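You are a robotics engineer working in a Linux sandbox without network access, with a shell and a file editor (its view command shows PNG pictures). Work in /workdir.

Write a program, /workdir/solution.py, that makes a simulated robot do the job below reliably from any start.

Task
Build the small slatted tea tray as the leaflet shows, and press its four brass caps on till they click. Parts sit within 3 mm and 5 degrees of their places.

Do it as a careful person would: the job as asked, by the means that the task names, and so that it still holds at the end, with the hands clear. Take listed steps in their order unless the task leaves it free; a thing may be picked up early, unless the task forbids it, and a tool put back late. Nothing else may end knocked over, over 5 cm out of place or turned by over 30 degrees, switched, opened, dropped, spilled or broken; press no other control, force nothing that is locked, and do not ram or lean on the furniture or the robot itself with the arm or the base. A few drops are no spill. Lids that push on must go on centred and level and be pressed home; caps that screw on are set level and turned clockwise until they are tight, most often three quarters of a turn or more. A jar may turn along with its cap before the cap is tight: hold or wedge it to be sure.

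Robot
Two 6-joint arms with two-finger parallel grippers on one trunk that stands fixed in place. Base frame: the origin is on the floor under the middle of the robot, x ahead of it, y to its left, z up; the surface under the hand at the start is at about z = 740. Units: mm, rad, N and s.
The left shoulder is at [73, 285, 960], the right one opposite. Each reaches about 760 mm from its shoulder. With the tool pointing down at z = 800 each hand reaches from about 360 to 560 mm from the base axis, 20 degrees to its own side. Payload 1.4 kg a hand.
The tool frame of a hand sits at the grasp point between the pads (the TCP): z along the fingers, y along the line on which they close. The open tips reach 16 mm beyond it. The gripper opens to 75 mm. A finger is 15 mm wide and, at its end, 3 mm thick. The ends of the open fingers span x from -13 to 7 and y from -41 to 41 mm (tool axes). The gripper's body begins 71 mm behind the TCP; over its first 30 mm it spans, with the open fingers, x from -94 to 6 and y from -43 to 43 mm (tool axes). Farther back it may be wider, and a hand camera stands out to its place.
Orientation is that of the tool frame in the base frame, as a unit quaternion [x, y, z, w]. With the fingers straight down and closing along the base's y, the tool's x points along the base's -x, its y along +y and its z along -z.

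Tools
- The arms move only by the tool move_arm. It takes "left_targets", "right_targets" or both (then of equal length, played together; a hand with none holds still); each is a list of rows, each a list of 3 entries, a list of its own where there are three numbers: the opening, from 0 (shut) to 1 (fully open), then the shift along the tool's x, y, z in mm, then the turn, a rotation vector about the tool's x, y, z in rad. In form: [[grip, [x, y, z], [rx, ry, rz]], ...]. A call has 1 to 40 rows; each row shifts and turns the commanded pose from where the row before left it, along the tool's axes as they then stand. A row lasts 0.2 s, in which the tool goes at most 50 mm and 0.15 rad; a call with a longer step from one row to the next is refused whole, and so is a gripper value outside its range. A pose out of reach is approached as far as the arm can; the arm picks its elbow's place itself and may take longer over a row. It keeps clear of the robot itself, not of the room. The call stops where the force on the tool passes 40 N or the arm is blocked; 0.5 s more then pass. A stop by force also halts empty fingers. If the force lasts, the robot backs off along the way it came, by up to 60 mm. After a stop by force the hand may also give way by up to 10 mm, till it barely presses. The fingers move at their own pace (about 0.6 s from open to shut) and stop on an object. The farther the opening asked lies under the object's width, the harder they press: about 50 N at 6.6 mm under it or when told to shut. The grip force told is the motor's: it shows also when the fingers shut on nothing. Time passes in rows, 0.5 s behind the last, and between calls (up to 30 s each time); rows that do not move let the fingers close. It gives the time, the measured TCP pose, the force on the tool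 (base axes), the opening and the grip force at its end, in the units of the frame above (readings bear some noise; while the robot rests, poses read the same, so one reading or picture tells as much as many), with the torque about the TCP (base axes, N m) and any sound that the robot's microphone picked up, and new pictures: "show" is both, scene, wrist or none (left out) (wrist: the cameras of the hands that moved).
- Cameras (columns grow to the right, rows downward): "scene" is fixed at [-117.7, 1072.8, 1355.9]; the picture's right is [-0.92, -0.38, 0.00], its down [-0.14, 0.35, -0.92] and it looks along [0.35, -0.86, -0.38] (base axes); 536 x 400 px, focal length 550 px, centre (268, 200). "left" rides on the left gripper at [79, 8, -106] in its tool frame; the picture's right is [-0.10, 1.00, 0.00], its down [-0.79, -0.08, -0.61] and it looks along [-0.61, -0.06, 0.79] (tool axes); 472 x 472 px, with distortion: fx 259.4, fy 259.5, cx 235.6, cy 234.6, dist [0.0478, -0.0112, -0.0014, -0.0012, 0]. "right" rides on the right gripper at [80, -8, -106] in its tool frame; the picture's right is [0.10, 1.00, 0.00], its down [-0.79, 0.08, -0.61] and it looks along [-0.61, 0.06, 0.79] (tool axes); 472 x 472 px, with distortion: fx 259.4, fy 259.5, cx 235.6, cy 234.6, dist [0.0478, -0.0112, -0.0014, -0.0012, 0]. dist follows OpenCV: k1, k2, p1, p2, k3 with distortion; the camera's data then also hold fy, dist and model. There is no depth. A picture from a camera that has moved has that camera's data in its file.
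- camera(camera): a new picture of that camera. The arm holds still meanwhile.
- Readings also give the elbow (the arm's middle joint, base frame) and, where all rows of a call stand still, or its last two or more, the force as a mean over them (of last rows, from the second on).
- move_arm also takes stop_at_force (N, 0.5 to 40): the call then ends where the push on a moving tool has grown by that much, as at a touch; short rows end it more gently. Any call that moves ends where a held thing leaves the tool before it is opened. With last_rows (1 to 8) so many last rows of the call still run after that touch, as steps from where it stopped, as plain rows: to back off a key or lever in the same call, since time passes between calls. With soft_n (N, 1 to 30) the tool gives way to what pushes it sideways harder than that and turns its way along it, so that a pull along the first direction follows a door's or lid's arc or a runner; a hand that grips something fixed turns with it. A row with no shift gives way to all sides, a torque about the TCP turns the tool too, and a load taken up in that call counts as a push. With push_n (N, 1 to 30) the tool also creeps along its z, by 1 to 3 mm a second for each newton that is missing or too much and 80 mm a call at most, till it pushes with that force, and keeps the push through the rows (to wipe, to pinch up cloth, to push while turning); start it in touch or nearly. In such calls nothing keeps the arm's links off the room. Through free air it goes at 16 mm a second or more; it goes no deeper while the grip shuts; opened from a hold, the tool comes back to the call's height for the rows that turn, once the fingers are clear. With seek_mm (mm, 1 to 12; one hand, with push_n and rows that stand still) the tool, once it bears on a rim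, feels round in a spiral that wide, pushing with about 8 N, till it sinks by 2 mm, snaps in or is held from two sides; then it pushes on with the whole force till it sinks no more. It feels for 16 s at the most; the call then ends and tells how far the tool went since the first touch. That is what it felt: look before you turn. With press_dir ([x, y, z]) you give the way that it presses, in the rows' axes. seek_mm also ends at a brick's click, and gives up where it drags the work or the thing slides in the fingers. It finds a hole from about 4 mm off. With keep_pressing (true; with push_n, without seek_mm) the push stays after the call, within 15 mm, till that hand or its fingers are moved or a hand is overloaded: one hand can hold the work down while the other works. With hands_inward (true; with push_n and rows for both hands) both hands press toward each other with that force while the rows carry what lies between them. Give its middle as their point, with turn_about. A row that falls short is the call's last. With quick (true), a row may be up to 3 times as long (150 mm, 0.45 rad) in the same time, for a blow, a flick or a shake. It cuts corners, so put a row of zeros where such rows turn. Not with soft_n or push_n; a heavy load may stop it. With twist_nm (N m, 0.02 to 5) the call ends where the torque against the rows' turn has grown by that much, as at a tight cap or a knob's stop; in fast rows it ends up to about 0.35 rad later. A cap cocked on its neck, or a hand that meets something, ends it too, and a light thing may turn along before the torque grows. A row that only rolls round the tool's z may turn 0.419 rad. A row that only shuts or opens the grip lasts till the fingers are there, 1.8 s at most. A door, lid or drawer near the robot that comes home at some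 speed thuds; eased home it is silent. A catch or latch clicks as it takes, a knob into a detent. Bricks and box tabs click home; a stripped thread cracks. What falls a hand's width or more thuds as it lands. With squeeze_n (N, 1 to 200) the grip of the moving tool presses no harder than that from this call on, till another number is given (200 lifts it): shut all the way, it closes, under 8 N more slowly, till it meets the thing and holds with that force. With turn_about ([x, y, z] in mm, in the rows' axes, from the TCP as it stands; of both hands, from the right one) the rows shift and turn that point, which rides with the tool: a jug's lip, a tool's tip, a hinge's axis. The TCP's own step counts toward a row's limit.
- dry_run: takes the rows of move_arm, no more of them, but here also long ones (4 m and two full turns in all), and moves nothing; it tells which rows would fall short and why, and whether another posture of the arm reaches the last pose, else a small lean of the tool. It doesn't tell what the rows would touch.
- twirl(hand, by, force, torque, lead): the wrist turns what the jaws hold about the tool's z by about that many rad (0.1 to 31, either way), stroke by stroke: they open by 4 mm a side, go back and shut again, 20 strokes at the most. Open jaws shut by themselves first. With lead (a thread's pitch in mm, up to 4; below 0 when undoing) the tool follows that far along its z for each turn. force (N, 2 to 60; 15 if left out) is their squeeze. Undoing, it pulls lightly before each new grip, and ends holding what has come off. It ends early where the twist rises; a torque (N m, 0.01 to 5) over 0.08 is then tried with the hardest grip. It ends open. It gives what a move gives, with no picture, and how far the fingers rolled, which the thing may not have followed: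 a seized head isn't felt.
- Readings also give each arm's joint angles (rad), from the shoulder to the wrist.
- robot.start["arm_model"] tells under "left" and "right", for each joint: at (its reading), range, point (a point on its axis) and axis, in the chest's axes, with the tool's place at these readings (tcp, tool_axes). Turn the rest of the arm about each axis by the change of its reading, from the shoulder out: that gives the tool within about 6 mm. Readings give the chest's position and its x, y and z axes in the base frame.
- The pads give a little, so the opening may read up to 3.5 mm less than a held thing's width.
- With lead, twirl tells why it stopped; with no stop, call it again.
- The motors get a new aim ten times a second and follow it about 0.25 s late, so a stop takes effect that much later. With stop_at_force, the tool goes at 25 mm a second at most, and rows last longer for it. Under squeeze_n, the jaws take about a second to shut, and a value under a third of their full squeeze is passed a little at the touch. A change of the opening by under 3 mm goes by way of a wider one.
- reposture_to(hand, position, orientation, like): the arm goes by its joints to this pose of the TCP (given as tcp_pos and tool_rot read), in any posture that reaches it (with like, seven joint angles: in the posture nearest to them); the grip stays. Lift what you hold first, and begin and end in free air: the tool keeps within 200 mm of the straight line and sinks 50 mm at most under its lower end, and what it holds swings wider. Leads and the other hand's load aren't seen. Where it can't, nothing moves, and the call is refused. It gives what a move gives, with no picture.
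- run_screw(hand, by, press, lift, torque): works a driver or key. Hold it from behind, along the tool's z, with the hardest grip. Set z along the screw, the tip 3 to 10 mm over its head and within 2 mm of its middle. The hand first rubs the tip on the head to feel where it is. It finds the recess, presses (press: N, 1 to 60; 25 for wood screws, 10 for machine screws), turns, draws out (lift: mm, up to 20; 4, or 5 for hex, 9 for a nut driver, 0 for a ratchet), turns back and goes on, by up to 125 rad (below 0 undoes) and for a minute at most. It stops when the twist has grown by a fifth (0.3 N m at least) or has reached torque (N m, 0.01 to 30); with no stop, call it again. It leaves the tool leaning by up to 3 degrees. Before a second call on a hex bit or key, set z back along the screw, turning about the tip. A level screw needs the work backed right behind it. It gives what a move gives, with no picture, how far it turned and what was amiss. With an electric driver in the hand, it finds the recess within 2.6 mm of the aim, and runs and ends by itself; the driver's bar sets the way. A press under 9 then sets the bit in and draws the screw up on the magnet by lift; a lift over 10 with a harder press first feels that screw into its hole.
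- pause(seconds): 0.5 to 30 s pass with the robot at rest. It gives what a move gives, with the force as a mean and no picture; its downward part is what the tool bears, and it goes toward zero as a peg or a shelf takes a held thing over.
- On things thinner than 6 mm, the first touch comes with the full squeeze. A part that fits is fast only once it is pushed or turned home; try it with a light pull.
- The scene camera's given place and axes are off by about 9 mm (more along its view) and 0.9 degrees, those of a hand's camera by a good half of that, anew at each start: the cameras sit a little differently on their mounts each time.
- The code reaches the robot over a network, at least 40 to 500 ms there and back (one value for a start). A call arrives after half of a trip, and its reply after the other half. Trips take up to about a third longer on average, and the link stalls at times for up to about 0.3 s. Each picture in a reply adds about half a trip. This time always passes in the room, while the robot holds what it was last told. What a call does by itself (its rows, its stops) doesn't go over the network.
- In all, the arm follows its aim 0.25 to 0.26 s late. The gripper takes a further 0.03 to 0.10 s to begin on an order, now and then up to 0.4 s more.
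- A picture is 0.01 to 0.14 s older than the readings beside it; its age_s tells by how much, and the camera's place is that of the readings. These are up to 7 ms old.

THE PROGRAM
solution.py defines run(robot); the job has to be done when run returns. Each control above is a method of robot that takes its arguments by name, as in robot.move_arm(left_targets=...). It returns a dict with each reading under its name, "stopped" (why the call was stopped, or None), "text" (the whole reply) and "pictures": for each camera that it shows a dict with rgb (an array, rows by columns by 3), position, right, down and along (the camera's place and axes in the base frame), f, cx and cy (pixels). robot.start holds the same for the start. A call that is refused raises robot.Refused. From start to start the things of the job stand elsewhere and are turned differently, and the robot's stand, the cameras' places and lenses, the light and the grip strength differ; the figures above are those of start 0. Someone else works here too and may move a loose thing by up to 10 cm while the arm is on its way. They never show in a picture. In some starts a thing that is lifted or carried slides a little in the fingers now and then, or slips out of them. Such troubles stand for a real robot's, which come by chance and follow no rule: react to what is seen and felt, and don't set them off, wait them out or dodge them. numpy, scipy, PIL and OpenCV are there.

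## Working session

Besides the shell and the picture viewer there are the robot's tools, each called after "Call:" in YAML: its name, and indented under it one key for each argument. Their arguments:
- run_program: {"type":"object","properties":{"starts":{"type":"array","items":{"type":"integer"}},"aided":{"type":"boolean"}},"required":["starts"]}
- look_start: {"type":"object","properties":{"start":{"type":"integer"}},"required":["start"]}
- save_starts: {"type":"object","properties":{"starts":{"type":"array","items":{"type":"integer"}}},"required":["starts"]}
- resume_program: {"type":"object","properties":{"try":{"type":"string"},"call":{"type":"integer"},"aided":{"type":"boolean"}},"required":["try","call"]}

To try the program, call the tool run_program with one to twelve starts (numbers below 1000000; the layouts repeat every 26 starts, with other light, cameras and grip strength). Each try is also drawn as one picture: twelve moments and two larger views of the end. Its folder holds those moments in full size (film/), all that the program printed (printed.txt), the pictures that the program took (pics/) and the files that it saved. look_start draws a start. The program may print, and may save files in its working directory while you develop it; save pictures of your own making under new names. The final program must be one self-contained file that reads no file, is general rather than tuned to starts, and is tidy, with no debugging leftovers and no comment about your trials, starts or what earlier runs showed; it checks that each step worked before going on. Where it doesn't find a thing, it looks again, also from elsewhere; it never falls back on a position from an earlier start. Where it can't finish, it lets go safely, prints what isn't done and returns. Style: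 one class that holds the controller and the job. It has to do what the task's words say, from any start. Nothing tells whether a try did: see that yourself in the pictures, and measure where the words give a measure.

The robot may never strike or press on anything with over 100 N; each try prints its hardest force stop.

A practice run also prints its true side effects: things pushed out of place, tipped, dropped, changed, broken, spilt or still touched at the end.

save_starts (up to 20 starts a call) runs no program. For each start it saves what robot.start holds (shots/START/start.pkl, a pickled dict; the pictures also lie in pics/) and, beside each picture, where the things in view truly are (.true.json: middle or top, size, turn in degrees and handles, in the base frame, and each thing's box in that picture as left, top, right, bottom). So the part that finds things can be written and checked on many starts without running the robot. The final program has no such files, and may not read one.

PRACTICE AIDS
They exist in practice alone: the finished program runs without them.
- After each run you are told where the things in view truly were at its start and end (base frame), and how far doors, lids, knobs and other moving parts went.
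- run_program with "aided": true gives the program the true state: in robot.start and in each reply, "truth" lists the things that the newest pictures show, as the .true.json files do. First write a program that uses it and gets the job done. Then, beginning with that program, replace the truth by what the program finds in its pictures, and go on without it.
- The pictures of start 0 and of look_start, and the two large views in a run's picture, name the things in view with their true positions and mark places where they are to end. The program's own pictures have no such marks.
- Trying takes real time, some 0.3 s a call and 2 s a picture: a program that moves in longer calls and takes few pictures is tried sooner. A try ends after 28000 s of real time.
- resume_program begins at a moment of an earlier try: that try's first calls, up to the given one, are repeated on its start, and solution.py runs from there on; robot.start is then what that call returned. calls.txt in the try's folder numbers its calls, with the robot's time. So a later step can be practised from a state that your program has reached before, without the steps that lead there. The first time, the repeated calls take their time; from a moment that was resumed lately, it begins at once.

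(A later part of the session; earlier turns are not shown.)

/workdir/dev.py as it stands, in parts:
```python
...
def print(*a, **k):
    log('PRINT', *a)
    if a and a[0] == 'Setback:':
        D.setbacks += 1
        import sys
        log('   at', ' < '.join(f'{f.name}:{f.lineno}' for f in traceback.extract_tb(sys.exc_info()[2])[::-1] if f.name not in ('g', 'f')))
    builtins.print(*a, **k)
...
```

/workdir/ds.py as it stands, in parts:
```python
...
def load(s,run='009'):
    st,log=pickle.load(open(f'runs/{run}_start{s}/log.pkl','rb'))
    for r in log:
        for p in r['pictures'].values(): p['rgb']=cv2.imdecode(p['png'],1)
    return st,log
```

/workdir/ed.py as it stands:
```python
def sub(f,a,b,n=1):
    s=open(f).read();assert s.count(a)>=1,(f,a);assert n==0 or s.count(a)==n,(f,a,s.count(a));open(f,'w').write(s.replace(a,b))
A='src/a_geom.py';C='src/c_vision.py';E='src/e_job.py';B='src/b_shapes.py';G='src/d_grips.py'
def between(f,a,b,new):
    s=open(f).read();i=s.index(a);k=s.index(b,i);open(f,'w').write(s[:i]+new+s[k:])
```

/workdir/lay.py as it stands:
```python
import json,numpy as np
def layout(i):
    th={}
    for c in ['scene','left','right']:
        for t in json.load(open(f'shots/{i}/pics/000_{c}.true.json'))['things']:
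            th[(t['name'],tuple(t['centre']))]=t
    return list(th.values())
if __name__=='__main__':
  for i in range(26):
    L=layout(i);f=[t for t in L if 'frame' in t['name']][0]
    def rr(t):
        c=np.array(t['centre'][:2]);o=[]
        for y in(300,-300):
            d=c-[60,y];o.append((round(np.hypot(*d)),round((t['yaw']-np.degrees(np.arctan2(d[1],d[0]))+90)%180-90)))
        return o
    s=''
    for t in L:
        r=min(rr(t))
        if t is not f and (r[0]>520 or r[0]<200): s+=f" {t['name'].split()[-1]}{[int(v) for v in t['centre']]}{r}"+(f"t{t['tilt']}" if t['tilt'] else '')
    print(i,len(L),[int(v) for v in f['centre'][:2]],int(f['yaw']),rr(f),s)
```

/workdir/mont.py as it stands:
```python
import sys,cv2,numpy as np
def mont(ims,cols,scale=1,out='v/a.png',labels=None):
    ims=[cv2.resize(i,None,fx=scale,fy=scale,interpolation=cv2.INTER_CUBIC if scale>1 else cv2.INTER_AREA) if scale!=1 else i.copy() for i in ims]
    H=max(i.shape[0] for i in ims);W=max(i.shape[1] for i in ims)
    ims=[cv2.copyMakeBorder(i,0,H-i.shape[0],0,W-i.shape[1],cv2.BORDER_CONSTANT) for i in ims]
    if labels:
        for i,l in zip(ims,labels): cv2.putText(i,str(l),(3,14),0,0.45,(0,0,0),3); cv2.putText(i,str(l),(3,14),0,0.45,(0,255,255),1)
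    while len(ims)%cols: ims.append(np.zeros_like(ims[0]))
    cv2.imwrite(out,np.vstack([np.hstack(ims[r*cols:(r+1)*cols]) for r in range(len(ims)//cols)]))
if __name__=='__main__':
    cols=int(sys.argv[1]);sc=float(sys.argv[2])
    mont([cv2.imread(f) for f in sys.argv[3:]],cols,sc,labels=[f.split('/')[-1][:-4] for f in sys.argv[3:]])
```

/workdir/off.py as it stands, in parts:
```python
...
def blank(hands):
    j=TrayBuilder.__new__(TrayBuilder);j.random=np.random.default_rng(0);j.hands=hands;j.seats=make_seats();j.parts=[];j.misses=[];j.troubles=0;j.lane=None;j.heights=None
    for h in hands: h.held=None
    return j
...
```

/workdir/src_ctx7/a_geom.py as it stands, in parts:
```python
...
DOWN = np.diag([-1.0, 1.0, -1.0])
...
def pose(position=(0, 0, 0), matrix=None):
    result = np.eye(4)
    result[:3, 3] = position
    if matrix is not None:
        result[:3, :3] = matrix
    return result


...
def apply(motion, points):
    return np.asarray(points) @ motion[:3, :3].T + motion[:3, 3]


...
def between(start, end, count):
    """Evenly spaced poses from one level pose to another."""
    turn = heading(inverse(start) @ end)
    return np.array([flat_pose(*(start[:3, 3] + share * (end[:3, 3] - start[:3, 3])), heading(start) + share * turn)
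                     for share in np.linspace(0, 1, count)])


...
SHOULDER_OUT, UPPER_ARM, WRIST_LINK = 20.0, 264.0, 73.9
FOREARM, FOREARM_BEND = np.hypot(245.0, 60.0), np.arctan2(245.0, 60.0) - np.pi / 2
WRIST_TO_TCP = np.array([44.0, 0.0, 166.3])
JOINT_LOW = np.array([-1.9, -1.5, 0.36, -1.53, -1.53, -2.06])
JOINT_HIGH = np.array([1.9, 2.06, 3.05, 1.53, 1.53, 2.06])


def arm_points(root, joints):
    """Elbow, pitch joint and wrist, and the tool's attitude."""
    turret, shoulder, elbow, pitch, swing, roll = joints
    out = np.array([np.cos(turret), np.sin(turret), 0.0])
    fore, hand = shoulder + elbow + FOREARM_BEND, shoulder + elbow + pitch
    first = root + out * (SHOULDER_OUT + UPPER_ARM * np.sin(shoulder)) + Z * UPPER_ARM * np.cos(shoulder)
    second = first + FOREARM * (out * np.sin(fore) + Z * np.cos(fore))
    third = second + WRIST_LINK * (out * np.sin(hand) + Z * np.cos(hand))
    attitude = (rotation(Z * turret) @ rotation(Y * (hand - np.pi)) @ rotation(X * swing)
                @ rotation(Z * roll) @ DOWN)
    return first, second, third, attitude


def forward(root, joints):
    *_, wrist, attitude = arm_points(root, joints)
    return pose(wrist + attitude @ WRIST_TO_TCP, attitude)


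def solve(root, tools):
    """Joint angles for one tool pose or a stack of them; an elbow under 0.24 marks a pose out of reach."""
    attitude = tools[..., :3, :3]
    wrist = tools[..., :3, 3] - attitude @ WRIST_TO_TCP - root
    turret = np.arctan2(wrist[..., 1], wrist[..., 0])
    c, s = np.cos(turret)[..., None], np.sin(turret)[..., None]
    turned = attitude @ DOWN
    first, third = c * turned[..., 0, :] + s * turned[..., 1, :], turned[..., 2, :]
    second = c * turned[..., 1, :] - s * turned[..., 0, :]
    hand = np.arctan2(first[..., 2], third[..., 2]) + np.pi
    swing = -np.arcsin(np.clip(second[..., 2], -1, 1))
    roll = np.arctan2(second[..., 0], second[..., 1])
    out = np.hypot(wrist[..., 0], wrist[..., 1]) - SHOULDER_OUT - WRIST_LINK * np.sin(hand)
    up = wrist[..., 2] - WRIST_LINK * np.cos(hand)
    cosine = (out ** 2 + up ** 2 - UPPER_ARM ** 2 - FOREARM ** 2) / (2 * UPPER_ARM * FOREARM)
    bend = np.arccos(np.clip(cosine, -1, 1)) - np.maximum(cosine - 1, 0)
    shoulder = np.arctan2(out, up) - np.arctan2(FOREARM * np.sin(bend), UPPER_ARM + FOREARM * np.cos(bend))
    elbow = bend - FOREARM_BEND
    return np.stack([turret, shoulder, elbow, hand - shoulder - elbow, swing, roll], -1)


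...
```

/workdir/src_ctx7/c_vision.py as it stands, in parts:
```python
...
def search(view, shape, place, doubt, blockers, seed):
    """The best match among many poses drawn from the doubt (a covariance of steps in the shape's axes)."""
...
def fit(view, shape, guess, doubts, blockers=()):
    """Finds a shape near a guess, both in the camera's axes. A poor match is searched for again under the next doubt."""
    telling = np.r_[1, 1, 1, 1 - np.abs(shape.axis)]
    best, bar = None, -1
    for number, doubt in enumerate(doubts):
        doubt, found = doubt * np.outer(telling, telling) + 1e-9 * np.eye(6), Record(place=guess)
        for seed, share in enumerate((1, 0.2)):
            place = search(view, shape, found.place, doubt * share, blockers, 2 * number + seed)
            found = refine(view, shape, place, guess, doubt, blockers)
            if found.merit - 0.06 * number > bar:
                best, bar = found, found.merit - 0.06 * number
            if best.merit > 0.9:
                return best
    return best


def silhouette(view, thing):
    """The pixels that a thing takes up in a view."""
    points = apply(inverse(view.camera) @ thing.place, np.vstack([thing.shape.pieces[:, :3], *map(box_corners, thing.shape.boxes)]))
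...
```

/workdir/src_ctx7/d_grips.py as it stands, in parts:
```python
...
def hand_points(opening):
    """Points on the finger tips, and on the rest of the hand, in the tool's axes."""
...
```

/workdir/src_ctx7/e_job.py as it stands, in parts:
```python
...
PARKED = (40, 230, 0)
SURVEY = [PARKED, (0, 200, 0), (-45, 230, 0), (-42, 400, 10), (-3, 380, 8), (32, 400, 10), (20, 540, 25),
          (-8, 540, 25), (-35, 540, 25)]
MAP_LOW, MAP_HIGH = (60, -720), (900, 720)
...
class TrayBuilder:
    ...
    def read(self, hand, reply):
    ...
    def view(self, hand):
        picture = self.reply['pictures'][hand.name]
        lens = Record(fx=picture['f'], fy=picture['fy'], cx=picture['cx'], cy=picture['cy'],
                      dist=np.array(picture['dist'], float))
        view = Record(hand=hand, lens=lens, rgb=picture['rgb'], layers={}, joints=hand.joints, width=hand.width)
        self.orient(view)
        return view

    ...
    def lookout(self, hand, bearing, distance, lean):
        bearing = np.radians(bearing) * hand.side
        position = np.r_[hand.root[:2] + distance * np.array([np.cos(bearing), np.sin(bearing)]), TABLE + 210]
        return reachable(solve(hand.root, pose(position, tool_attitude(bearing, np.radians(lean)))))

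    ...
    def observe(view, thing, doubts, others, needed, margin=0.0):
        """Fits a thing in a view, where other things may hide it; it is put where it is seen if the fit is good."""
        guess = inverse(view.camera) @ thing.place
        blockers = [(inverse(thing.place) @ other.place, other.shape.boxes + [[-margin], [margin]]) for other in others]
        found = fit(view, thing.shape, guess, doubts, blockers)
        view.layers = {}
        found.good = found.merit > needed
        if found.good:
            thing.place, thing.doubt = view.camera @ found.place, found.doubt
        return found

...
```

```bash
cd /workdir && cat dev.py opts.py mock.py allmock.sh lg.sh off.py; cat t33.py
```

```text
# ================================================================ DEV ONLY
import pickle, time as _t, traceback, builtins
np.set_printoptions(precision=1, suppress=True, linewidth=200)
LOG = open('log.txt', 'w')
D = Record(job=None, n=0, calls=0, views=[], opts={}, fits=[], odd=set(), setbacks=0, truth=None, tries={})
def log(*a):
    t = D.job.reply['time_s'] if D.job and D.job.reply else 0
    builtins.print(f'[{D.calls} {t:.0f}s]', *a, file=LOG, flush=True)
def print(*a, **k):
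    log('PRINT', *a)
    if a and a[0] == 'Setback:':
        D.setbacks += 1
        import sys
        log('   at', ' < '.join(f'{f.name}:{f.lineno}' for f in traceback.extract_tb(sys.exc_info()[2])[::-1] if f.name not in ('g', 'f')))
    builtins.print(*a, **k)
def fmt(step): return f'{step[:3]} {np.degrees(step[3:])}'
def overlay(v, items):
    S = 2
    im = cv2.resize(np.clip(balanced(v.rgb)[..., ::-1], 0, 255).astype(np.uint8), None, fx=S, fy=S, interpolation=cv2.INTER_CUBIC)
    for it in items:
        e = visible_edges(v, *it)
        for u, o in zip(e.pixels, e.outline):
            cv2.circle(im, tuple(((u + .5) * S * 16 - 8).astype(int)), 12, (0, 255, 0) if o else (255, 255, 0), -1, cv2.LINE_AA, 4)
    return im[:700]
def truth_near(kind, place):
    best = None
    mid = apply(place, Z * (33 if kind == 'frame' else SIZES[kind][2] / 2))
    for t in (D.truth or []):
        if plain_kind(kind) in t['name'] and 'board' not in t['name'] and 'centre' in t:
            d = mid - t['centre']
            if best is None or np.linalg.norm(d) < np.linalg.norm(best[0]): best = d, t
    return best
def vs_truth(kind, place):
    b = truth_near(kind, place)
    return '' if b is None else f'| err {b[0]}'
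_observe = TrayBuilder.observe
def observe(view, thing, doubt, others, needed, margin=0.0):
    before = thing.place
    f = _observe(view, thing, doubt, others, needed, margin)
    import sys
    who = sys._getframe(1).f_code.co_name
    if hasattr(view, 'n') and who != 'examine':
        bl = [(inverse(view.camera @ f.place) @ o.place, o.shape.boxes + [[-margin], [margin]]) for o in others]
        if who != 'identify':
            view.items.append((thing.shape, f.place, bl))
            if not D.opts.get('quiet'): cv2.imwrite(f'v{view.n:03d}.jpg', overlay(view, view.items), [1, 85])
            log(f'  v{view.n} {who[8:] or who} {thing.kind} mer {f.merit:.2f} sup {f.support:.2f} col {f.colour:.2f} n {f.seen:.0f} moved', fmt(to_step(inverse(before) @ view.camera @ f.place)), 'sd', np.sqrt(np.diag(f.doubt))[:3], vs_truth(thing.kind, view.camera @ f.place), '' if f.good else 'BAD')
        D.fits.append(Record(n=view.n, who=who, kind=thing.kind, before=before, place=view.camera @ f.place, doubt=doubt, others=[(o.kind if hasattr(o, 'kind') else 'frame', o.place) for o in others], merit=f.merit, filled=[s.filled for s in D.job.seats], errors=view.hand.errors))
    return f
TrayBuilder.observe = staticmethod(observe)
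_view = TrayBuilder.view
def view(self, hand):
    v = _view(self, hand); D.n += 1; v.n = D.n; v.items = []
    D.truth = self.reply.get('truth')
    D.views.append(Record(n=v.n, png=cv2.imencode('.png', self.reply['pictures'][hand.name]['rgb'])[1], lens=v.lens, joints=v.joints, width=v.width, hand=hand.number, truth=D.truth, call=D.calls))
    return v
TrayBuilder.view = view
def wrap(name, before=None, after=None):
    f = getattr(TrayBuilder, name)
    def g(self, *a, **k):
        if before: before(self, *a, **k)
        r = f(self, *a, **k)
        if after: after(self, r, *a, **k)
        return r
    setattr(TrayBuilder, name, g)
def a_play(s, r, hand, path, look=False, **k):
    if D.opts.get('moves') and s.heights is not None:
        g = tool_pose(hand, hand.goal)
        log(f'    play {len(path)} z {g[2,3]-TABLE:.1f} off', hand.tool[:3, 3] - g[:3, 3], 'q', (hand.joints - hand.goal) * 1e3, 'F', np.round(s.reply[hand.name + '_contact_force']), 'w', hand.width)
wrap('play', after=a_play)
def a_stock(s, r, *a):
    log('STOCK', ' '.join(f'{p.kind}{np.round(p.place[:3,3]).astype(int).tolist()}:{p.score:.2f}' for p in s.parts))
    log('frame', s.frame.place[:3, 3], np.degrees(heading(s.frame.place)).round(1))
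    dump()
wrap('take_stock', after=a_stock)
def b_grasp(s, plan):
    A = plan.tool[:3, :3]
    log(f'GRASP {plan.part.kind} {plan.hand.name} cost {plan.costs.min() if hasattr(plan, "costs") else 0:.1f} direct {getattr(plan, "direct", None)} at', plan.part.place[:3, 3], 'tool', plan.tool[:3, 3], 'lean', np.degrees(np.arcsin(A[2, 0])).round(), 'side', np.degrees(np.arcsin(A[2, 1])).round())
wrap('grasp', before=b_grasp, after=lambda s, r, plan: log('  closed', plan.hand.width, 'hold', fmt(to_step(inverse(plan.tool @ np.eye(4)) @ inverse(plan.hand.hold)))))
wrap('pick', after=lambda s, r, plan: log('  picked', r, 'tips', apply(inverse(plan.hand.hold), hand_points(plan.hand.width)[0])[:, 2].min().round(1)))
wrap('insert', before=lambda s, hand, seat, mouth: log('INSERT', seat.kind, seat.place[:3, 3], 'q', np.round(joints_for(hand, s.frame.place @ mouth @ inverse(hand.hold)), 2).tolist()), after=lambda s, r, *a: log('  inserted', r))
def a_enter(s, r, hand, mouth, aim, attempt):
    D.tries[hand.held.kind] = D.tries.get(hand.held.kind, 0) + 1
    log(f'  enter {hand.held.kind} #{attempt} shift', r[0], f'depth {r[1]:.1f}', 'F', np.round(s.reply[hand.name + '_contact_force']))
wrap('enter', after=a_enter)
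wrap('press', after=lambda s, r, hand, *a: log('  press', r))
wrap('release', before=lambda s, hand, seat: log('  release at', fmt(to_step(inverse(s.frame.place @ seat.place) @ hand.tool @ hand.hold))))
wrap('identify', after=lambda s, r, part: log('IDENTIFY', part.kind, part.place[:3, 3], np.degrees(heading(part.place)).round(), vs_truth(part.kind, part.place)))
wrap('put_down', before=lambda s, hand: log('PUT DOWN', hand.held.kind))
wrap('drag', before=lambda s, plan: log('DRAG to', plan.goal[:3, 3], np.degrees(heading(plan.goal)).round()))
wrap('shows', after=lambda s, r, view, seat: log('  shows', seat.kind, seat.place[:3, 3], r))
wrap('mark', after=lambda s, r, seat, filled: log('MARK', seat.kind, seat.place[:3, 3], filled))
wrap('regain', before=lambda s, hand: log('REGAIN'))
wrap('look_round', before=lambda s: log('LOOK ROUND'))
class Spy:
    def __init__(s, r): s.r = r; s.start = r.start; s.Refused = r.Refused
    def __getattr__(s, n):
        def f(**k):
            D.calls += 1
            r = getattr(s.r, n)(**k)
            odd = [l for l in r['text'].splitlines() if not l.startswith(('left_', 'right_', 'time_s', 'chest', 'stopped')) and 'picture' not in l and 'joints allow' not in l]
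            odd = [l for l in odd if l not in D.odd or 'heard' in l]; D.odd.update(odd)
            if odd and n == 'move_arm': log('TEXT', ' | '.join(odd)[:200])
            if r.get('stopped'): log('STOP', n, r['stopped'])
            if n != 'move_arm': log('call', n, r['text'][:100].replace('\n', ' | '))
            return r
        return f
def dump():
    j = D.job
    hands = [Record(**{k: v for k, v in vars(h).items() if k != 'held'}) for h in j.hands]
    pickle.dump(dict(views=D.views, fits=D.fits, hands=hands), open('views.pkl', 'wb'))
def run(robot):
    global SETBACKS
    D.opts = OPTS
    SETBACKS = OPTS.get('setbacks', SETBACKS)
    D.job = job = TrayBuilder(Spy(robot))
    try:
        OPTS.get('main', TrayBuilder.build)(job)
    except Exception:
        log(traceback.format_exc()); builtins.print(traceback.format_exc()[-200:])
    dump()
    import resource; log('MEM', resource.getrusage(0).ru_maxrss // 1024, 'cpu', round(_t.process_time()))
    print('filled', ''.join(s.kind[0] if s.filled else '-' for s in job.seats), job.reply['time_s'], D.calls, D.tries)
OPTS=dict(setbacks=5)
exec(open('off.py').read());exec(open('world.py').read())
from scipy.spatial.transform import Rotation as Rot
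import traceback
FRICTION=FRICTION*0;STIFFNESS=STIFFNESS*1e3
LENS=Record(fx=259.4,fy=259.5,cx=235.6,cy=234.6,dist=np.array([0.0478,-0.0112,-0.0014,-0.0012,0]))
def mount(n):
    s=1-2*n;r=unit(np.array([-.1*s,1,0]));a=unit(np.array([-.61,-.06*s,.79]));r=unit(r-a*(r@a));return pose((79.5,8*s,-106),np.array([r,np.cross(a,r),a]).T)
def surface(g,p): return TABLE+8*cells(g,g.boards,p)
class Fake:
    class Refused(Exception): pass
    def __init__(s,i):
        w=trueworld(i);s.g=w.ground;s.t=0;s.ev=[];s.calls=0
        s.frame=make_thing('frame',w.frame.place);s.parts=[]
        for p in w.parts:
            k=p.kind
            if k=='cap' and p.tilt>45: k='upturned cap' if p.tilt>135 else 'fallen cap'
            s.parts.append(make_thing(k,p.place))
        s.seats=make_seats()
        s.T={'left':pose((274,-13,973),DOWN),'right':pose((280,-277,971),DOWN)};s.w={'left':75.,'right':75.};s.held={'left':None,'right':None};s.heard=''
        s.start=s.reply();s.start['chest position']=[0,0,959.9];s.worst=(99,'');s.H=None
    def reply(s):
        r=dict(text=s.heard,stopped=None,time_s=s.t,pictures={});s.heard=''
        for n,h in enumerate(s.T):
            r[h+'_tcp_pos']=s.T[h][:3,3].copy();r[h+'_tool_rot']=Rot.from_matrix(s.T[h][:3,:3]).as_quat();r[h+'_gripper_width']=s.w[h]
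            c=s.T[h]@mount(n);r['pictures'][h]=dict(position=c[:3,3],right=c[:3,0],down=c[:3,1],along=c[:3,2])
        return r
    def all(s): return [s.frame]+s.parts
    def move_arm(s,show=None,**k):
        (key,rows),=k.items();h=key.split('_')[0];s.calls+=1;s.t+=.7+.2*len(rows);root=np.array([60,300 if h=='left' else -300,959.9])
        for g,d,r in rows:
            s.T[h]=T=s.T[h]@pose(d,rotation(r));o=g*75
            if joint_room(solve(root,T))<-.012: s.ev.append('LIMIT')
            if s.held[h] is None:
                if o<1 and s.w[h]>1:
                    pad=apply(T,PAD)
                    for t in s.all():
                        q=apply(inverse(t.place),pad);L=np.array(SIZES[t.kind])
                        if (abs(q[:2])<L[:2]/2+3).all() and -2<q[2]<L[2]+6:
                            hold=inverse(T)@t.place;ax=abs(hold[1,:2]).argmax()
                            s.w[h]={'frame':(14,12),'pan':(50,12),'fallen bearer':(6,18)}.get(t.kind,(16,L[1]))[ax]-1.5
                            s.held[h]=t;t.hold=hold if t is s.frame else squared(hold,t.kind);s.H=None;break
                if s.held[h] is None: s.w[h]=o
            elif o>s.w[h]:
                t=s.held[h];s.held[h]=None;s.w[h]=o;s.H=None;s.settle(t)
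            t=s.held[h]
            if t is not None:
                t.place=T@t.hold
                if t.kind=='cap' and s.seat_of(t) and not getattr(t,'snapped',0): s.heard='heard: snap';t.snapped=1
            if s.H is None: s.H=relief(s.g,[x for x in s.all() if x is not t])
            tips,rest=hand_points(s.w[h]);c=clearance(s.H,s.H.fine,T,rest)
            if c<s.worst[0]: s.worst=(round(float(c)),s.what)
            if t is not None and t is not s.frame and 'cap' not in t.kind:
                c=clearance(s.H,s.H.fine,t.place,outline_of(t.kind))
                if c<-5 and np.linalg.norm((t.place-s.frame.place)[:2,3])>125 and 'SCRAPE'+s.what not in s.ev: s.ev.append('SCRAPE'+s.what)
        return s.reply()
    def seat_of(s,t):
        for seat in s.seats:
            if seat.kind==t.kind and np.linalg.norm((s.frame.place@seat.place-t.place)[:3,3])<3.5: return seat
    def settle(s,t):
        seat=s.seat_of(t)
        if seat:
            seat.filled=True;s.parts=[p for p in s.parts if p is not t];s.frame.shape=tray_shape(s.seats);return
        if t is not s.frame:
            if t.kind in TURNED and t.place[2,2]<.7: t.kind,q=TURNED[t.kind];t.shape=SHAPES[t.kind];t.place=t.place@q
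            if t.place[2,2]<.9: s.ev.append('TILT')
        t.place=levelled(t.place);z=surface(s.g,t.place[:3,3])
        if abs(z-t.place[2,3])>5: s.ev.append(f'DROP{t.place[2,3]-z:.0f}')
        t.place[2,3]=z
        if t is s.frame and (covered(s.g,t.place,228,152)&s.g.boards).sum()>20: s.ev.append('ONBOARD')
class Mock(TrayBuilder):
    def view(s,hand):
        v=Record(hand=hand,lens=LENS,joints=hand.joints,width=hand.width,camera=camera_pose(hand,hand.joints));v.free=gripper_mask(LENS,(472,472),mount_pose(hand),v.width,3);return v
    def calibrate(s):
        for h in s.hands: h.trim*=0
        for h in s.hands: s.park(h)
        s.frame=make_thing('frame',s.robot.frame.place)
    def look_round(s):
        for h in sorted(s.hands,key=lambda h:h.parked): s.survey(h)
        s.frame.place=s.robot.frame.place
    def take_stock(s,v):
        s.ground=s.robot.g;s.ground.blocked=~s.ground.table;s.parts=[make_thing(plain_kind(p.kind),p.place) for p in s.robot.parts];s.update_heights()
    def identify(s,part):
        n=len(list(s.close_views(apply(part.place,Z*7),93,4)))
        t=min(s.robot.parts,key=lambda t:np.linalg.norm((t.place-part.place)[:3,3]));part.kind,part.shape,part.place,part.sure=t.kind,t.shape,t.place,True
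        if n<4: s.robot.ev.append('NOVIEW')
    def observe(s,view,thing,doubt,others,needed,margin=0):
        R=s.robot;mid=lambda t:apply(t.place,Z*SIZES[t.kind][2]/2)
        C=[t for t in R.all()+[make_thing(x.kind,R.frame.place@x.place) for x in R.seats if x.filled] if plain_kind(t.kind)==plain_kind(thing.kind)]
        t=min(C,key=lambda t:np.linalg.norm(mid(t)-mid(thing)));good=np.linalg.norm(mid(t)-mid(thing))<12
        e=visible_edges(view,thing.shape,inverse(view.camera)@thing.place,[(inverse(thing.place)@o.place,o.shape.boxes) for o in others]);n=e.weight@e.outline
        if n<(0 if 'cap' in thing.kind else 30 if thing is s.frame else 15): R.ev.append(f'BLIND:{thing.kind}{n:.0f}@{view.hand.tool[2,3]-TABLE:.0f}')
        if good and t.kind==thing.kind and len(GRIPS[t.kind].turns)<3: thing.place=min(t.place@GRIPS[t.kind].turns,key=lambda p:abs(p-thing.place)[:3,:3].sum())
        return Record(good=good,merit=float(good),seen=n)
    def shows(s,view,seat): return any(x.filled and np.allclose(x.place,seat.place) for x in s.robot.seats)
    def pick(s,plan):
        A=plan.tool[:3,:3];side=abs(np.degrees(np.arcsin(A[2,1])));s.robot.what=plan.part.kind[0]+plan.hand.name[0].upper()+(f'{plan.costs.min():.0f}' if plan.costs.min()>5 else '')+('' if plan.direct else '>')+('T' if plan.part.kind in TURNED else '')+(f's{side:.0f}' if side>20 else '')
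        s.robot.ev.append(s.robot.what);return super().pick(plan)
    def drag(s,plan):
        s.robot.what='drag';s.robot.ev.append(f'DRAG{plan.hand.name[0].upper()}{plan.goal[:2,3].astype(int).tolist()}{np.degrees(heading(inverse(s.frame.place)@plan.goal)):.0f}'.replace(' ',''));super().drag(plan)
if __name__=='__main__':
  for i in map(int,sys.argv[1:]) if len(sys.argv)>1 else range(26):
    t0=time.time();R=Fake(i);R.what='';j=Mock(R);out=[];print=lambda *a:out.append(' '.join(map(str,a)))
    try: j.build()
    except Exception: out.append(traceback.format_exc()[-500:])
    del print;print(i,f'{R.t:.0f}s {R.calls}c {time.time()-t0:.0f}cpu',R.worst,*R.ev,'|',*[o for o in out if 'built' not in o][:3],flush=True)
cd /workdir; export OMP_NUM_THREADS=1 OPENBLAS_NUM_THREADS=1
python3 mock.py $(seq 0 2 25) > m_a.txt 2>&1 & python3 mock.py $(seq 1 2 25) > m_b.txt 2>&1; wait; cat m_a.txt m_b.txt | sort -n | cut -c1-420
#!/bin/bash
# lg.sh run_start [from to] : compact log
f=runs/$1/log.txt
grep -v " loose \| held \| frame frame\| shows [a-z]* mer\|closed\|picked True\|inserted True\|MARK\|shows .* True" $f | cut -c1-${W:-150} | sed -n "${2:-1},${3:-400}p"
# offline helpers: exec this, then job,V=reload('011_start2')
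import glob,pickle,time,sys
for f in sorted(glob.glob('src/[a-e]_*.py')): exec(open(f).read())
from mont import mont
from lay import layout
np.set_printoptions(precision=2,suppress=True,linewidth=190)
def blank(hands):
    j=TrayBuilder.__new__(TrayBuilder);j.random=np.random.default_rng(0);j.hands=hands;j.seats=make_seats();j.parts=[];j.misses=[];j.troubles=0;j.lane=None;j.heights=None
    for h in hands: h.held=None
    return j
def reload(run,last=9999):
    d=pickle.load(open(f'runs/{run}/views.pkl','rb'));j=blank(d['hands']);V={}
    for r in d["views"][:last]:
        v=Record(hand=j.hands[r.hand],lens=r.lens,rgb=cv2.imdecode(r.png,1),layers={},joints=r.joints,width=r.width,n=r.n,truth=r.truth,call=r.call);j.orient(v);V[r.n]=v
    j.fits=d['fits'];j.d=d
    return j,V
def truepose(t): return flat_pose(*t['centre'],np.radians(t['yaw']))@pose((0,0,-t['size'][2]/2))
def trueframe(s): return make_thing("frame",truepose([t for t in layout(s%26) if 'frame' in t['name']][0]))
def landpic(g):
    im=np.stack([g.boards*120+g.table*60,g.layers['green']*120+g.layers['tan']*255,np.minimum(g.rise,200)+g.layers['red']*200+g.other*50],-1)
    return np.ascontiguousarray(np.clip(im,0,255).astype(np.uint8).transpose(1,0,2)[::-1,::-1])
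def overlay(v,items,S=2,gain=1):
    im=cv2.resize((255*np.clip(balanced(v.rgb)[...,::-1]/255,0,1)**(1/gain)).astype(np.uint8),None,fx=S,fy=S,interpolation=cv2.INTER_CUBIC)
    for it in items:
        e=visible_edges(v,*it)
        for u,o in zip(e.pixels,e.outline): cv2.circle(im,tuple(((u+.5)*S*16-8).astype(int)),12,(0,255,0) if o else (255,255,0),-1,cv2.LINE_AA,4)
    return im
def rectify(v,T,o,ex,ey,w,h,s=6,grid=5,gain=1):
    gx,gy=np.meshgrid((np.arange(int(w*s))+.5)/s,(np.arange(int(h*s))+.5)/s)
    P=np.array(o,float)+gx[...,None]*np.array(ex)+gy[...,None]*np.array(ey)
    u=project(v.lens,apply(T,P)).astype(np.float32)
    im=cv2.remap(balanced(v.rgb)[...,::-1].copy(),u[...,0],u[...,1],cv2.INTER_CUBIC)
    im=(255*np.clip(im/255.,0,1)**(1/gain)).astype(np.uint8)
    if grid:
        for x in np.arange(0,w,grid):
            for y in np.arange(0,h,grid): cv2.circle(im,(int(x*s),int(y*s)),1,(0,255,0),-1)
    return im
exec(open('off.py').read());import re
o=pickle.load(open('runs/027_start7/body.pkl','rb'))
S=[];free=[]
for n,a,b,t,_ in o:
    m=re.search(r"fall short: row 8 \(row 8: the arm would meet the robot's body; short by ([\d.]+)",t)
    if m: S.append((n,pose(X*float(m[1]))@b))
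    elif 'every' in t: free.append((n,b))
print(len(S),len(free))
print('free y',sorted(int(b[1,3]) for n,b in free))
P=np.vstack(hand_points(30))
def dist(T,front,low,top,half):
    p=apply(T,P);d=np.stack([p[:,0]-front,np.maximum(low-p[:,2],p[:,2]-top),abs(p[:,1])-half],1)
    return (np.linalg.norm(np.maximum(d,0),axis=1)+np.minimum(d.max(1),0))
rows=[]
for n,T in S:
    d=dist(T,165,835,860,450);i=d.argmin();rows.append((d.min(),*T[:3,3],*P[i],*apply(T,P[i])))
rows=np.array(rows);rows=rows[np.argsort(rows[:,0])]
np.set_printoptions(precision=0)
print(np.percentile(rows[:,0],[0,5,25,50,75,95,100]));print(rows[::7])
np.set_printoptions(precision=1)
def pts(o,extra):
    P=np.vstack(hand_points(o));return np.vstack([P,np.reshape(extra,(-1,3))])
def shift(T,P,band=20,slope=2,mid=845):
    p=apply(T,P);s=165-slope*np.maximum(abs(p[:,2]-mid)-band,0)-p[:,0];return s.max(),P[s.argmax()]
ex1=[(x,y,z) for x in (6,-44,-94) for y in (-50,50) for z in (-100,-130)]
ex2=ex1+[(x,y,z) for x in (-10,-80) for y in (-35,35) for z in (-165,-200)]
for name,ex in (('none',[]),('ex1',ex1),('ex2',ex2)):
  for band,slope in ((15,2),(20,2),(25,2),(20,1.5),(25,3),(30,3)):
    r=np.array([shift(T,pts(30,ex),band,slope)[0] for n,T in S if abs(T[1,3])<400]);print(name,band,slope,np.percentile(r,[0,1,5,25,50,75,95,100]))
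for n,T in S:
    s,p=shift(T,pts(30,ex1),25,2)
    if s<-10 and abs(T[1,3])<400: print(n,round(s),p,T[:3,3],T[:3,2],T[:3,0],solve(np.array([60,300-600*n,960]),T))
```

```bash
cd /workdir && cat > t36.py <<'EOF'
exec(open('off.py').read());import re
o=pickle.load(open('runs/027_start7/body.pkl','rb'))
S=[]
for n,a,b,t,_ in o:
    m=re.search(r"fall short: row 8 \(row 8: the arm would meet the robot's body; short by ([\d.]+)",t)
    if m: S.append((n,pose(X*float(m[1]))@b))
ex1=[(x,y,z) for x in (6,-94) for y in (-50,50) for z in (-100,-130)]
def gap(p): return (p[:,0]-165+2*np.maximum(abs(p[:,2]-845)-25,0))
rows=[]
for n,T in S:
    root=np.array([60,300-600*n,960.]);q=solve(root,T);e,p,w,A=arm_points(root,q)
    P=apply(T,np.vstack([*hand_points(30),ex1]))
    dr=np.hypot(*(P[:,:2]-root[:2]).T)
    rows.append((gap(P).min(),q[2],q[0],q[3],*T[:3,3],*w,*p,dr[P[:,2]>850].min()))
rows=np.array(rows);rows=rows[abs(rows[:,5])<400];rows=rows[np.argsort(-rows[:,0])]
print(len(rows));print(rows[:45].round(2))
print(np.percentile(rows[:,0],[0,5,25,50,75,90]))
j=blank([]);
for st in SURVEY:
    h=Record(side=1,root=np.array([60,300,960.]));q=j.lookout(h,*st);T=forward(h.root,q);print(st,q,gap(apply(T,np.vstack([*hand_points(75),ex1]))).min())
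EOF
python3 t36.py; grep -n "left the fingers\|thud" runs/02[56]*/log.txt | cut -c1-200
```

```text
254
[[  63.54    1.83   -1.13   -0.53  316.   -201.71  753.82  246.82  -95.7   870.3   221.75  -42.59  915.15  498.38]
 [  63.33    0.93    1.23    0.57  320.    228.9   752.39  241.36  204.69  903.46  230.95  175.73  970.65  514.82]
 [  62.97    1.72    1.14   -0.08  317.    164.11  752.34  246.18  105.66  897.8   227.66   65.3   956.88  438.78]
 [  62.16    1.8    -1.09    0.46  318.      3.96  752.51  243.46  -50.17  897.79  239.89  -43.36  971.29  329.05]
 [  61.91    2.39    0.73    1.12  215.   -305.4   899.49  218.43 -158.38  988.74  245.45 -134.22 1053.14   46.9 ]
 [  60.47    2.51    0.64    0.68  248.    369.03  882.74  213.83  415.04 1044.93  198.11  403.28 1116.18   58.76]
 [  57.38    2.52    0.38    0.65  260.   -326.02  874.45  249.48 -223.99 1012.55  241.66 -227.13 1085.96   61.96]
 [  55.84    1.72    1.12    0.1   314.    120.59  753.93  248.42   93.59  910.65  232.87   61.13  975.2   442.07]
 [  51.08    2.66    0.64    0.83  212.   -275.13  896.41  161.09 -224.92 1052.87  141.38 -239.56 1122.58   39.32]
 [  34.34    2.62   -0.06    0.54  227.   -229.03  837.86  251.   -311.92  986.68  244.35 -311.5  1060.28   52.41]
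 [  32.27    2.74    0.66   -0.4   321.    397.73  783.56  235.43  436.27  927.73  202.88  410.99  989.07  191.46]
 [  25.68    2.51   -0.63    0.72  235.    240.61  864.29  219.45  184.48 1026.15  212.09  189.81 1099.49   54.2 ]
 [  21.06    2.38    0.05    1.2   162.    302.65  899.78  251.41  309.63 1046.58  272.99  310.71 1117.25   25.57]
 [  20.97    2.62    0.61    0.58  243.   -330.9   856.24  216.43 -191.41  953.33  224.81 -185.59 1026.52   44.08]
 [  19.35    2.37    0.12    0.79  165.    326.68  782.62  290.41  327.22  900.37  329.16  331.8   963.13   70.01]
 [  19.02    2.23    0.5     0.88  166.   -216.81  782.57  287.99 -176.2   896.85  324.08 -156.6   958.29  102.72]
 [  18.19    2.37    0.19    0.97  191.    296.49  794.25  283.06  342.58  932.07  324.53  350.5   992.71  130.44]
 [  18.      2.71    0.36    0.55  234.   -256.25  860.84  200.57 -247.38 1029.34  172.76 -257.79 1097.02   36.11]
 [  16.57    2.28   -0.14    1.04  182.    300.69  773.17  293.75  267.68  899.71  346.6   260.38  950.85  132.91]
 [  15.13    2.35   -0.03    1.05  191.    294.7   795.02  287.04  293.23  937.73  333.12  291.85  995.49  130.63]
 [  14.47    2.31    0.61    0.79  224.   -194.7   774.71  266.86 -155.31  936.58  288.36 -140.27 1005.67  172.48]
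 [  14.19    2.26   -0.24    0.88  177.    242.93  778.17  304.47  241.08  893.67  345.96  231.09  954.    100.73]
 [  13.16    2.63    0.57    0.51  202.   -171.55  848.2   212.94 -202.4  1017.08  194.29 -214.3  1087.6    51.24]
 [  10.51    2.38    0.6     0.96  194.   -293.52  843.52  245.6  -173.64  955.58  274.77 -153.79 1020.51   61.87]
 [   9.96    2.38    0.36    0.81  185.   -178.43  781.23  277.3  -217.47  921.05  309.31 -205.31  986.54  143.14]
 [   9.93    2.36   -0.92   -0.55  320.    -46.39  779.73  257.89   40.29  914.72  225.53   82.76  965.8   340.33]
 [   9.92    2.3    -0.52    0.55  168.    106.3   762.32  284.11  172.61  870.55  307.03  159.58  939.59  186.17]
 [   9.89    2.41    0.28    0.94  193.    319.31  785.2   268.61  360.82  934.03  308.11  372.33  995.42  121.91]
 [   9.8     2.14    0.73    1.    214.   -274.83  768.41  252.21 -128.81  850.94  294.03  -91.57  899.17  174.76]
 [   9.14    2.41    0.59    1.21  197.   -311.83  854.65  228.96 -186.01  967.52  270.8  -157.79 1021.5    93.23]
 [   9.07    2.19    0.92    0.72  208.   -113.35  796.35  236.58  -69.33  960.17  243.08  -60.84 1033.3   182.37]
 [   8.94    2.37   -0.27    0.76  174.   -266.7   754.98  270.84 -358.74  863.34  316.77 -371.54  919.8   130.73]
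 [   8.76    2.09   -0.64    1.14  199.    274.13  787.67  274.68  140.67  865.48  322.06  105.51  909.97  154.2 ]
 [   8.71    1.67    0.96    0.62  191.     81.78  809.19  297.49   40.97  937.97  292.72   34.12 1011.4   268.17]
 [   8.51    2.06    0.9     1.02  195.   -139.12  817.02  246.31  -64.25  963.15  264.4   -41.36 1031.05  187.31]
 [   7.82    2.34   -0.31    0.92  187.   -383.51  809.72  285.71 -373.26  950.23  316.77 -383.34 1016.53  137.26]
 [   7.45    2.26    0.56    1.07  179.   -274.32  826.98  269.15 -169.18  929.01  309.06 -144.22  985.98   90.07]
 [   7.41    2.29   -0.23    0.95  174.   -265.8   757.63  279.91 -352.17  862.1   334.82 -365.2   909.82  150.58]
 [   7.19    2.36   -0.51    0.91  191.   -315.62  812.78  264.12 -413.2   934.12  296.6  -431.21  998.01  112.97]
 [   6.92    2.37   -0.75    0.25  179.     23.11  821.86  263.54  111.57  942.77  253.16  121.18 1015.3   204.53]
 [   6.82    2.11   -0.76    1.1   192.    177.7   806.98  263.14  105.16  945.79  292.58   76.93 1007.42  173.28]
 [   6.61    1.73    1.04    0.99  202.      2.64  795.87  250.55   23.63  959.56  259.32   38.51 1031.41  298.71]
 [   6.06    1.85    0.84    1.    187.    -72.4   812.83  291.8   -40.27  945.41  308.27  -21.81 1015.05  181.87]
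 [   6.04    2.13    1.21    0.59  208.    -40.76  829.44  169.78   -6.49  993.63  166.5   -15.27 1066.93  176.8 ]
 [   5.91    2.21   -0.56    0.95  188.    196.16  820.37  288.45  158.31  954.8   314.09  142.41 1022.26  104.  ]]
[-135.03  -83.61  -22.87   -5.77    3.46    9.93]
(40, 230, 0) [0.7  0.02 1.93 1.2  0.   0.  ] 173.6912829239951
(0, 200, 0) [ 0.   -0.1   2.04  1.2   0.    0.  ] 221.4000000000001
(-45, 230, 0) [-0.79  0.02  1.93  1.2   0.    0.  ] 157.92186130069797
(-42, 400, 10) [-0.73  0.51  1.28  1.17  0.    0.  ] 294.44593325045946
(-3, 380, 8) [-0.05  0.46  1.36  1.18  0.    0.  ] 399.7676163113933
(32, 400, 10) [ 0.56  0.51  1.28  1.17 -0.    0.  ] 341.5804286370888
(20, 540, 25) [0.35 0.98 0.52 1.21 0.   0.  ] 520.3693676559682
(-8, 540, 25) [-0.14  0.98  0.52  1.21 -0.   -0.  ] 547.9202912808369
(-35, 540, 25) [-0.61  0.98  0.52  1.21  0.    0.  ] 446.06451535591947
```

```bash
cd /workdir && cat > e1.py <<'EOF'
from ed import *
# ---- 1 memory
sub(C,'''            if best.merit > 0.9:
                return best
    return best
''','''            if best.merit > 0.9:
                break
        if best.merit > 0.9:
            break
    view.layers = {}
    return best
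''')
sub(E,'''        view.layers = {}
        found.good''','''        found.good''')
# ---- 2 limits, stacks in forward
sub(A,'-1.5, 0.36,','-1.5, 0.45,');sub(A,'2.06, 3.05,','2.06, 2.5,')
between(A,'def arm_points(','def solve(','''def spin(axis, angles):
    """The rotation about an axis by an angle, or by each of a stack of them."""
    cross, angles = np.cross(np.eye(3), axis), np.asarray(angles)[..., None, None]
    return np.eye(3) + np.sin(angles) * cross + (1 - np.cos(angles)) * (cross @ cross)


def forward(root, joints):
    """The tool's pose for one set of joint angles or a stack of them."""
    turret, shoulder, elbow, pitch, swing, roll = np.moveaxis(joints, -1, 0)
    links = np.array([shoulder, shoulder + elbow + FOREARM_BEND, shoulder + elbow + pitch])
    out, up = [np.tensordot((UPPER_ARM, FOREARM, WRIST_LINK), wave(links), 1) for wave in (np.sin, np.cos)]
    wrist = np.stack([(SHOULDER_OUT + out) * np.cos(turret), (SHOULDER_OUT + out) * np.sin(turret), up], -1)
    tools = np.zeros(np.shape(turret) + (4, 4))
    tools[..., :3, :3] = spin(Z, turret) @ spin(Y, links[2] - np.pi) @ spin(X, swing) @ spin(Z, roll) @ DOWN
    tools[..., :3, 3], tools[..., 3, 3] = root + wrist + tools[..., :3, :3] @ WRIST_TO_TCP, 1
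    return tools


''')
sub(E,'(20, 540, 25),\n          (-8, 540, 25), (-35, 540, 25)]','(20, 535, 25),\n          (-8, 535, 25), (-35, 535, 25)]')
EOF
python3 e1.py && cat > t37.py <<'EOF'
exec(open('src_ctx7/a_geom.py').read());f0=forward
exec(open('src/a_geom.py').read())
exec(open('src_ctx7/a_geom.py').read().replace('def forward','def f0'))
import time
q=np.random.uniform(-1,1,(50,6));r=np.array([1,2,3.])
print(abs(forward(r,q)-np.array([f0(r,x) for x in q])).max(),abs(forward(r,q[0])-f0(r,q[0])).max())
for f in (forward,f0):
    t=time.time()
    for i in range(3000): f(r,q[0])
    print((time.time()-t)/3e-3,'us')
EOF
python3 t37.py
```

```text
1.4210854715202004e-13 1.1368683772161603e-13
119.38889821370442 us
42.30109850565592 us
```

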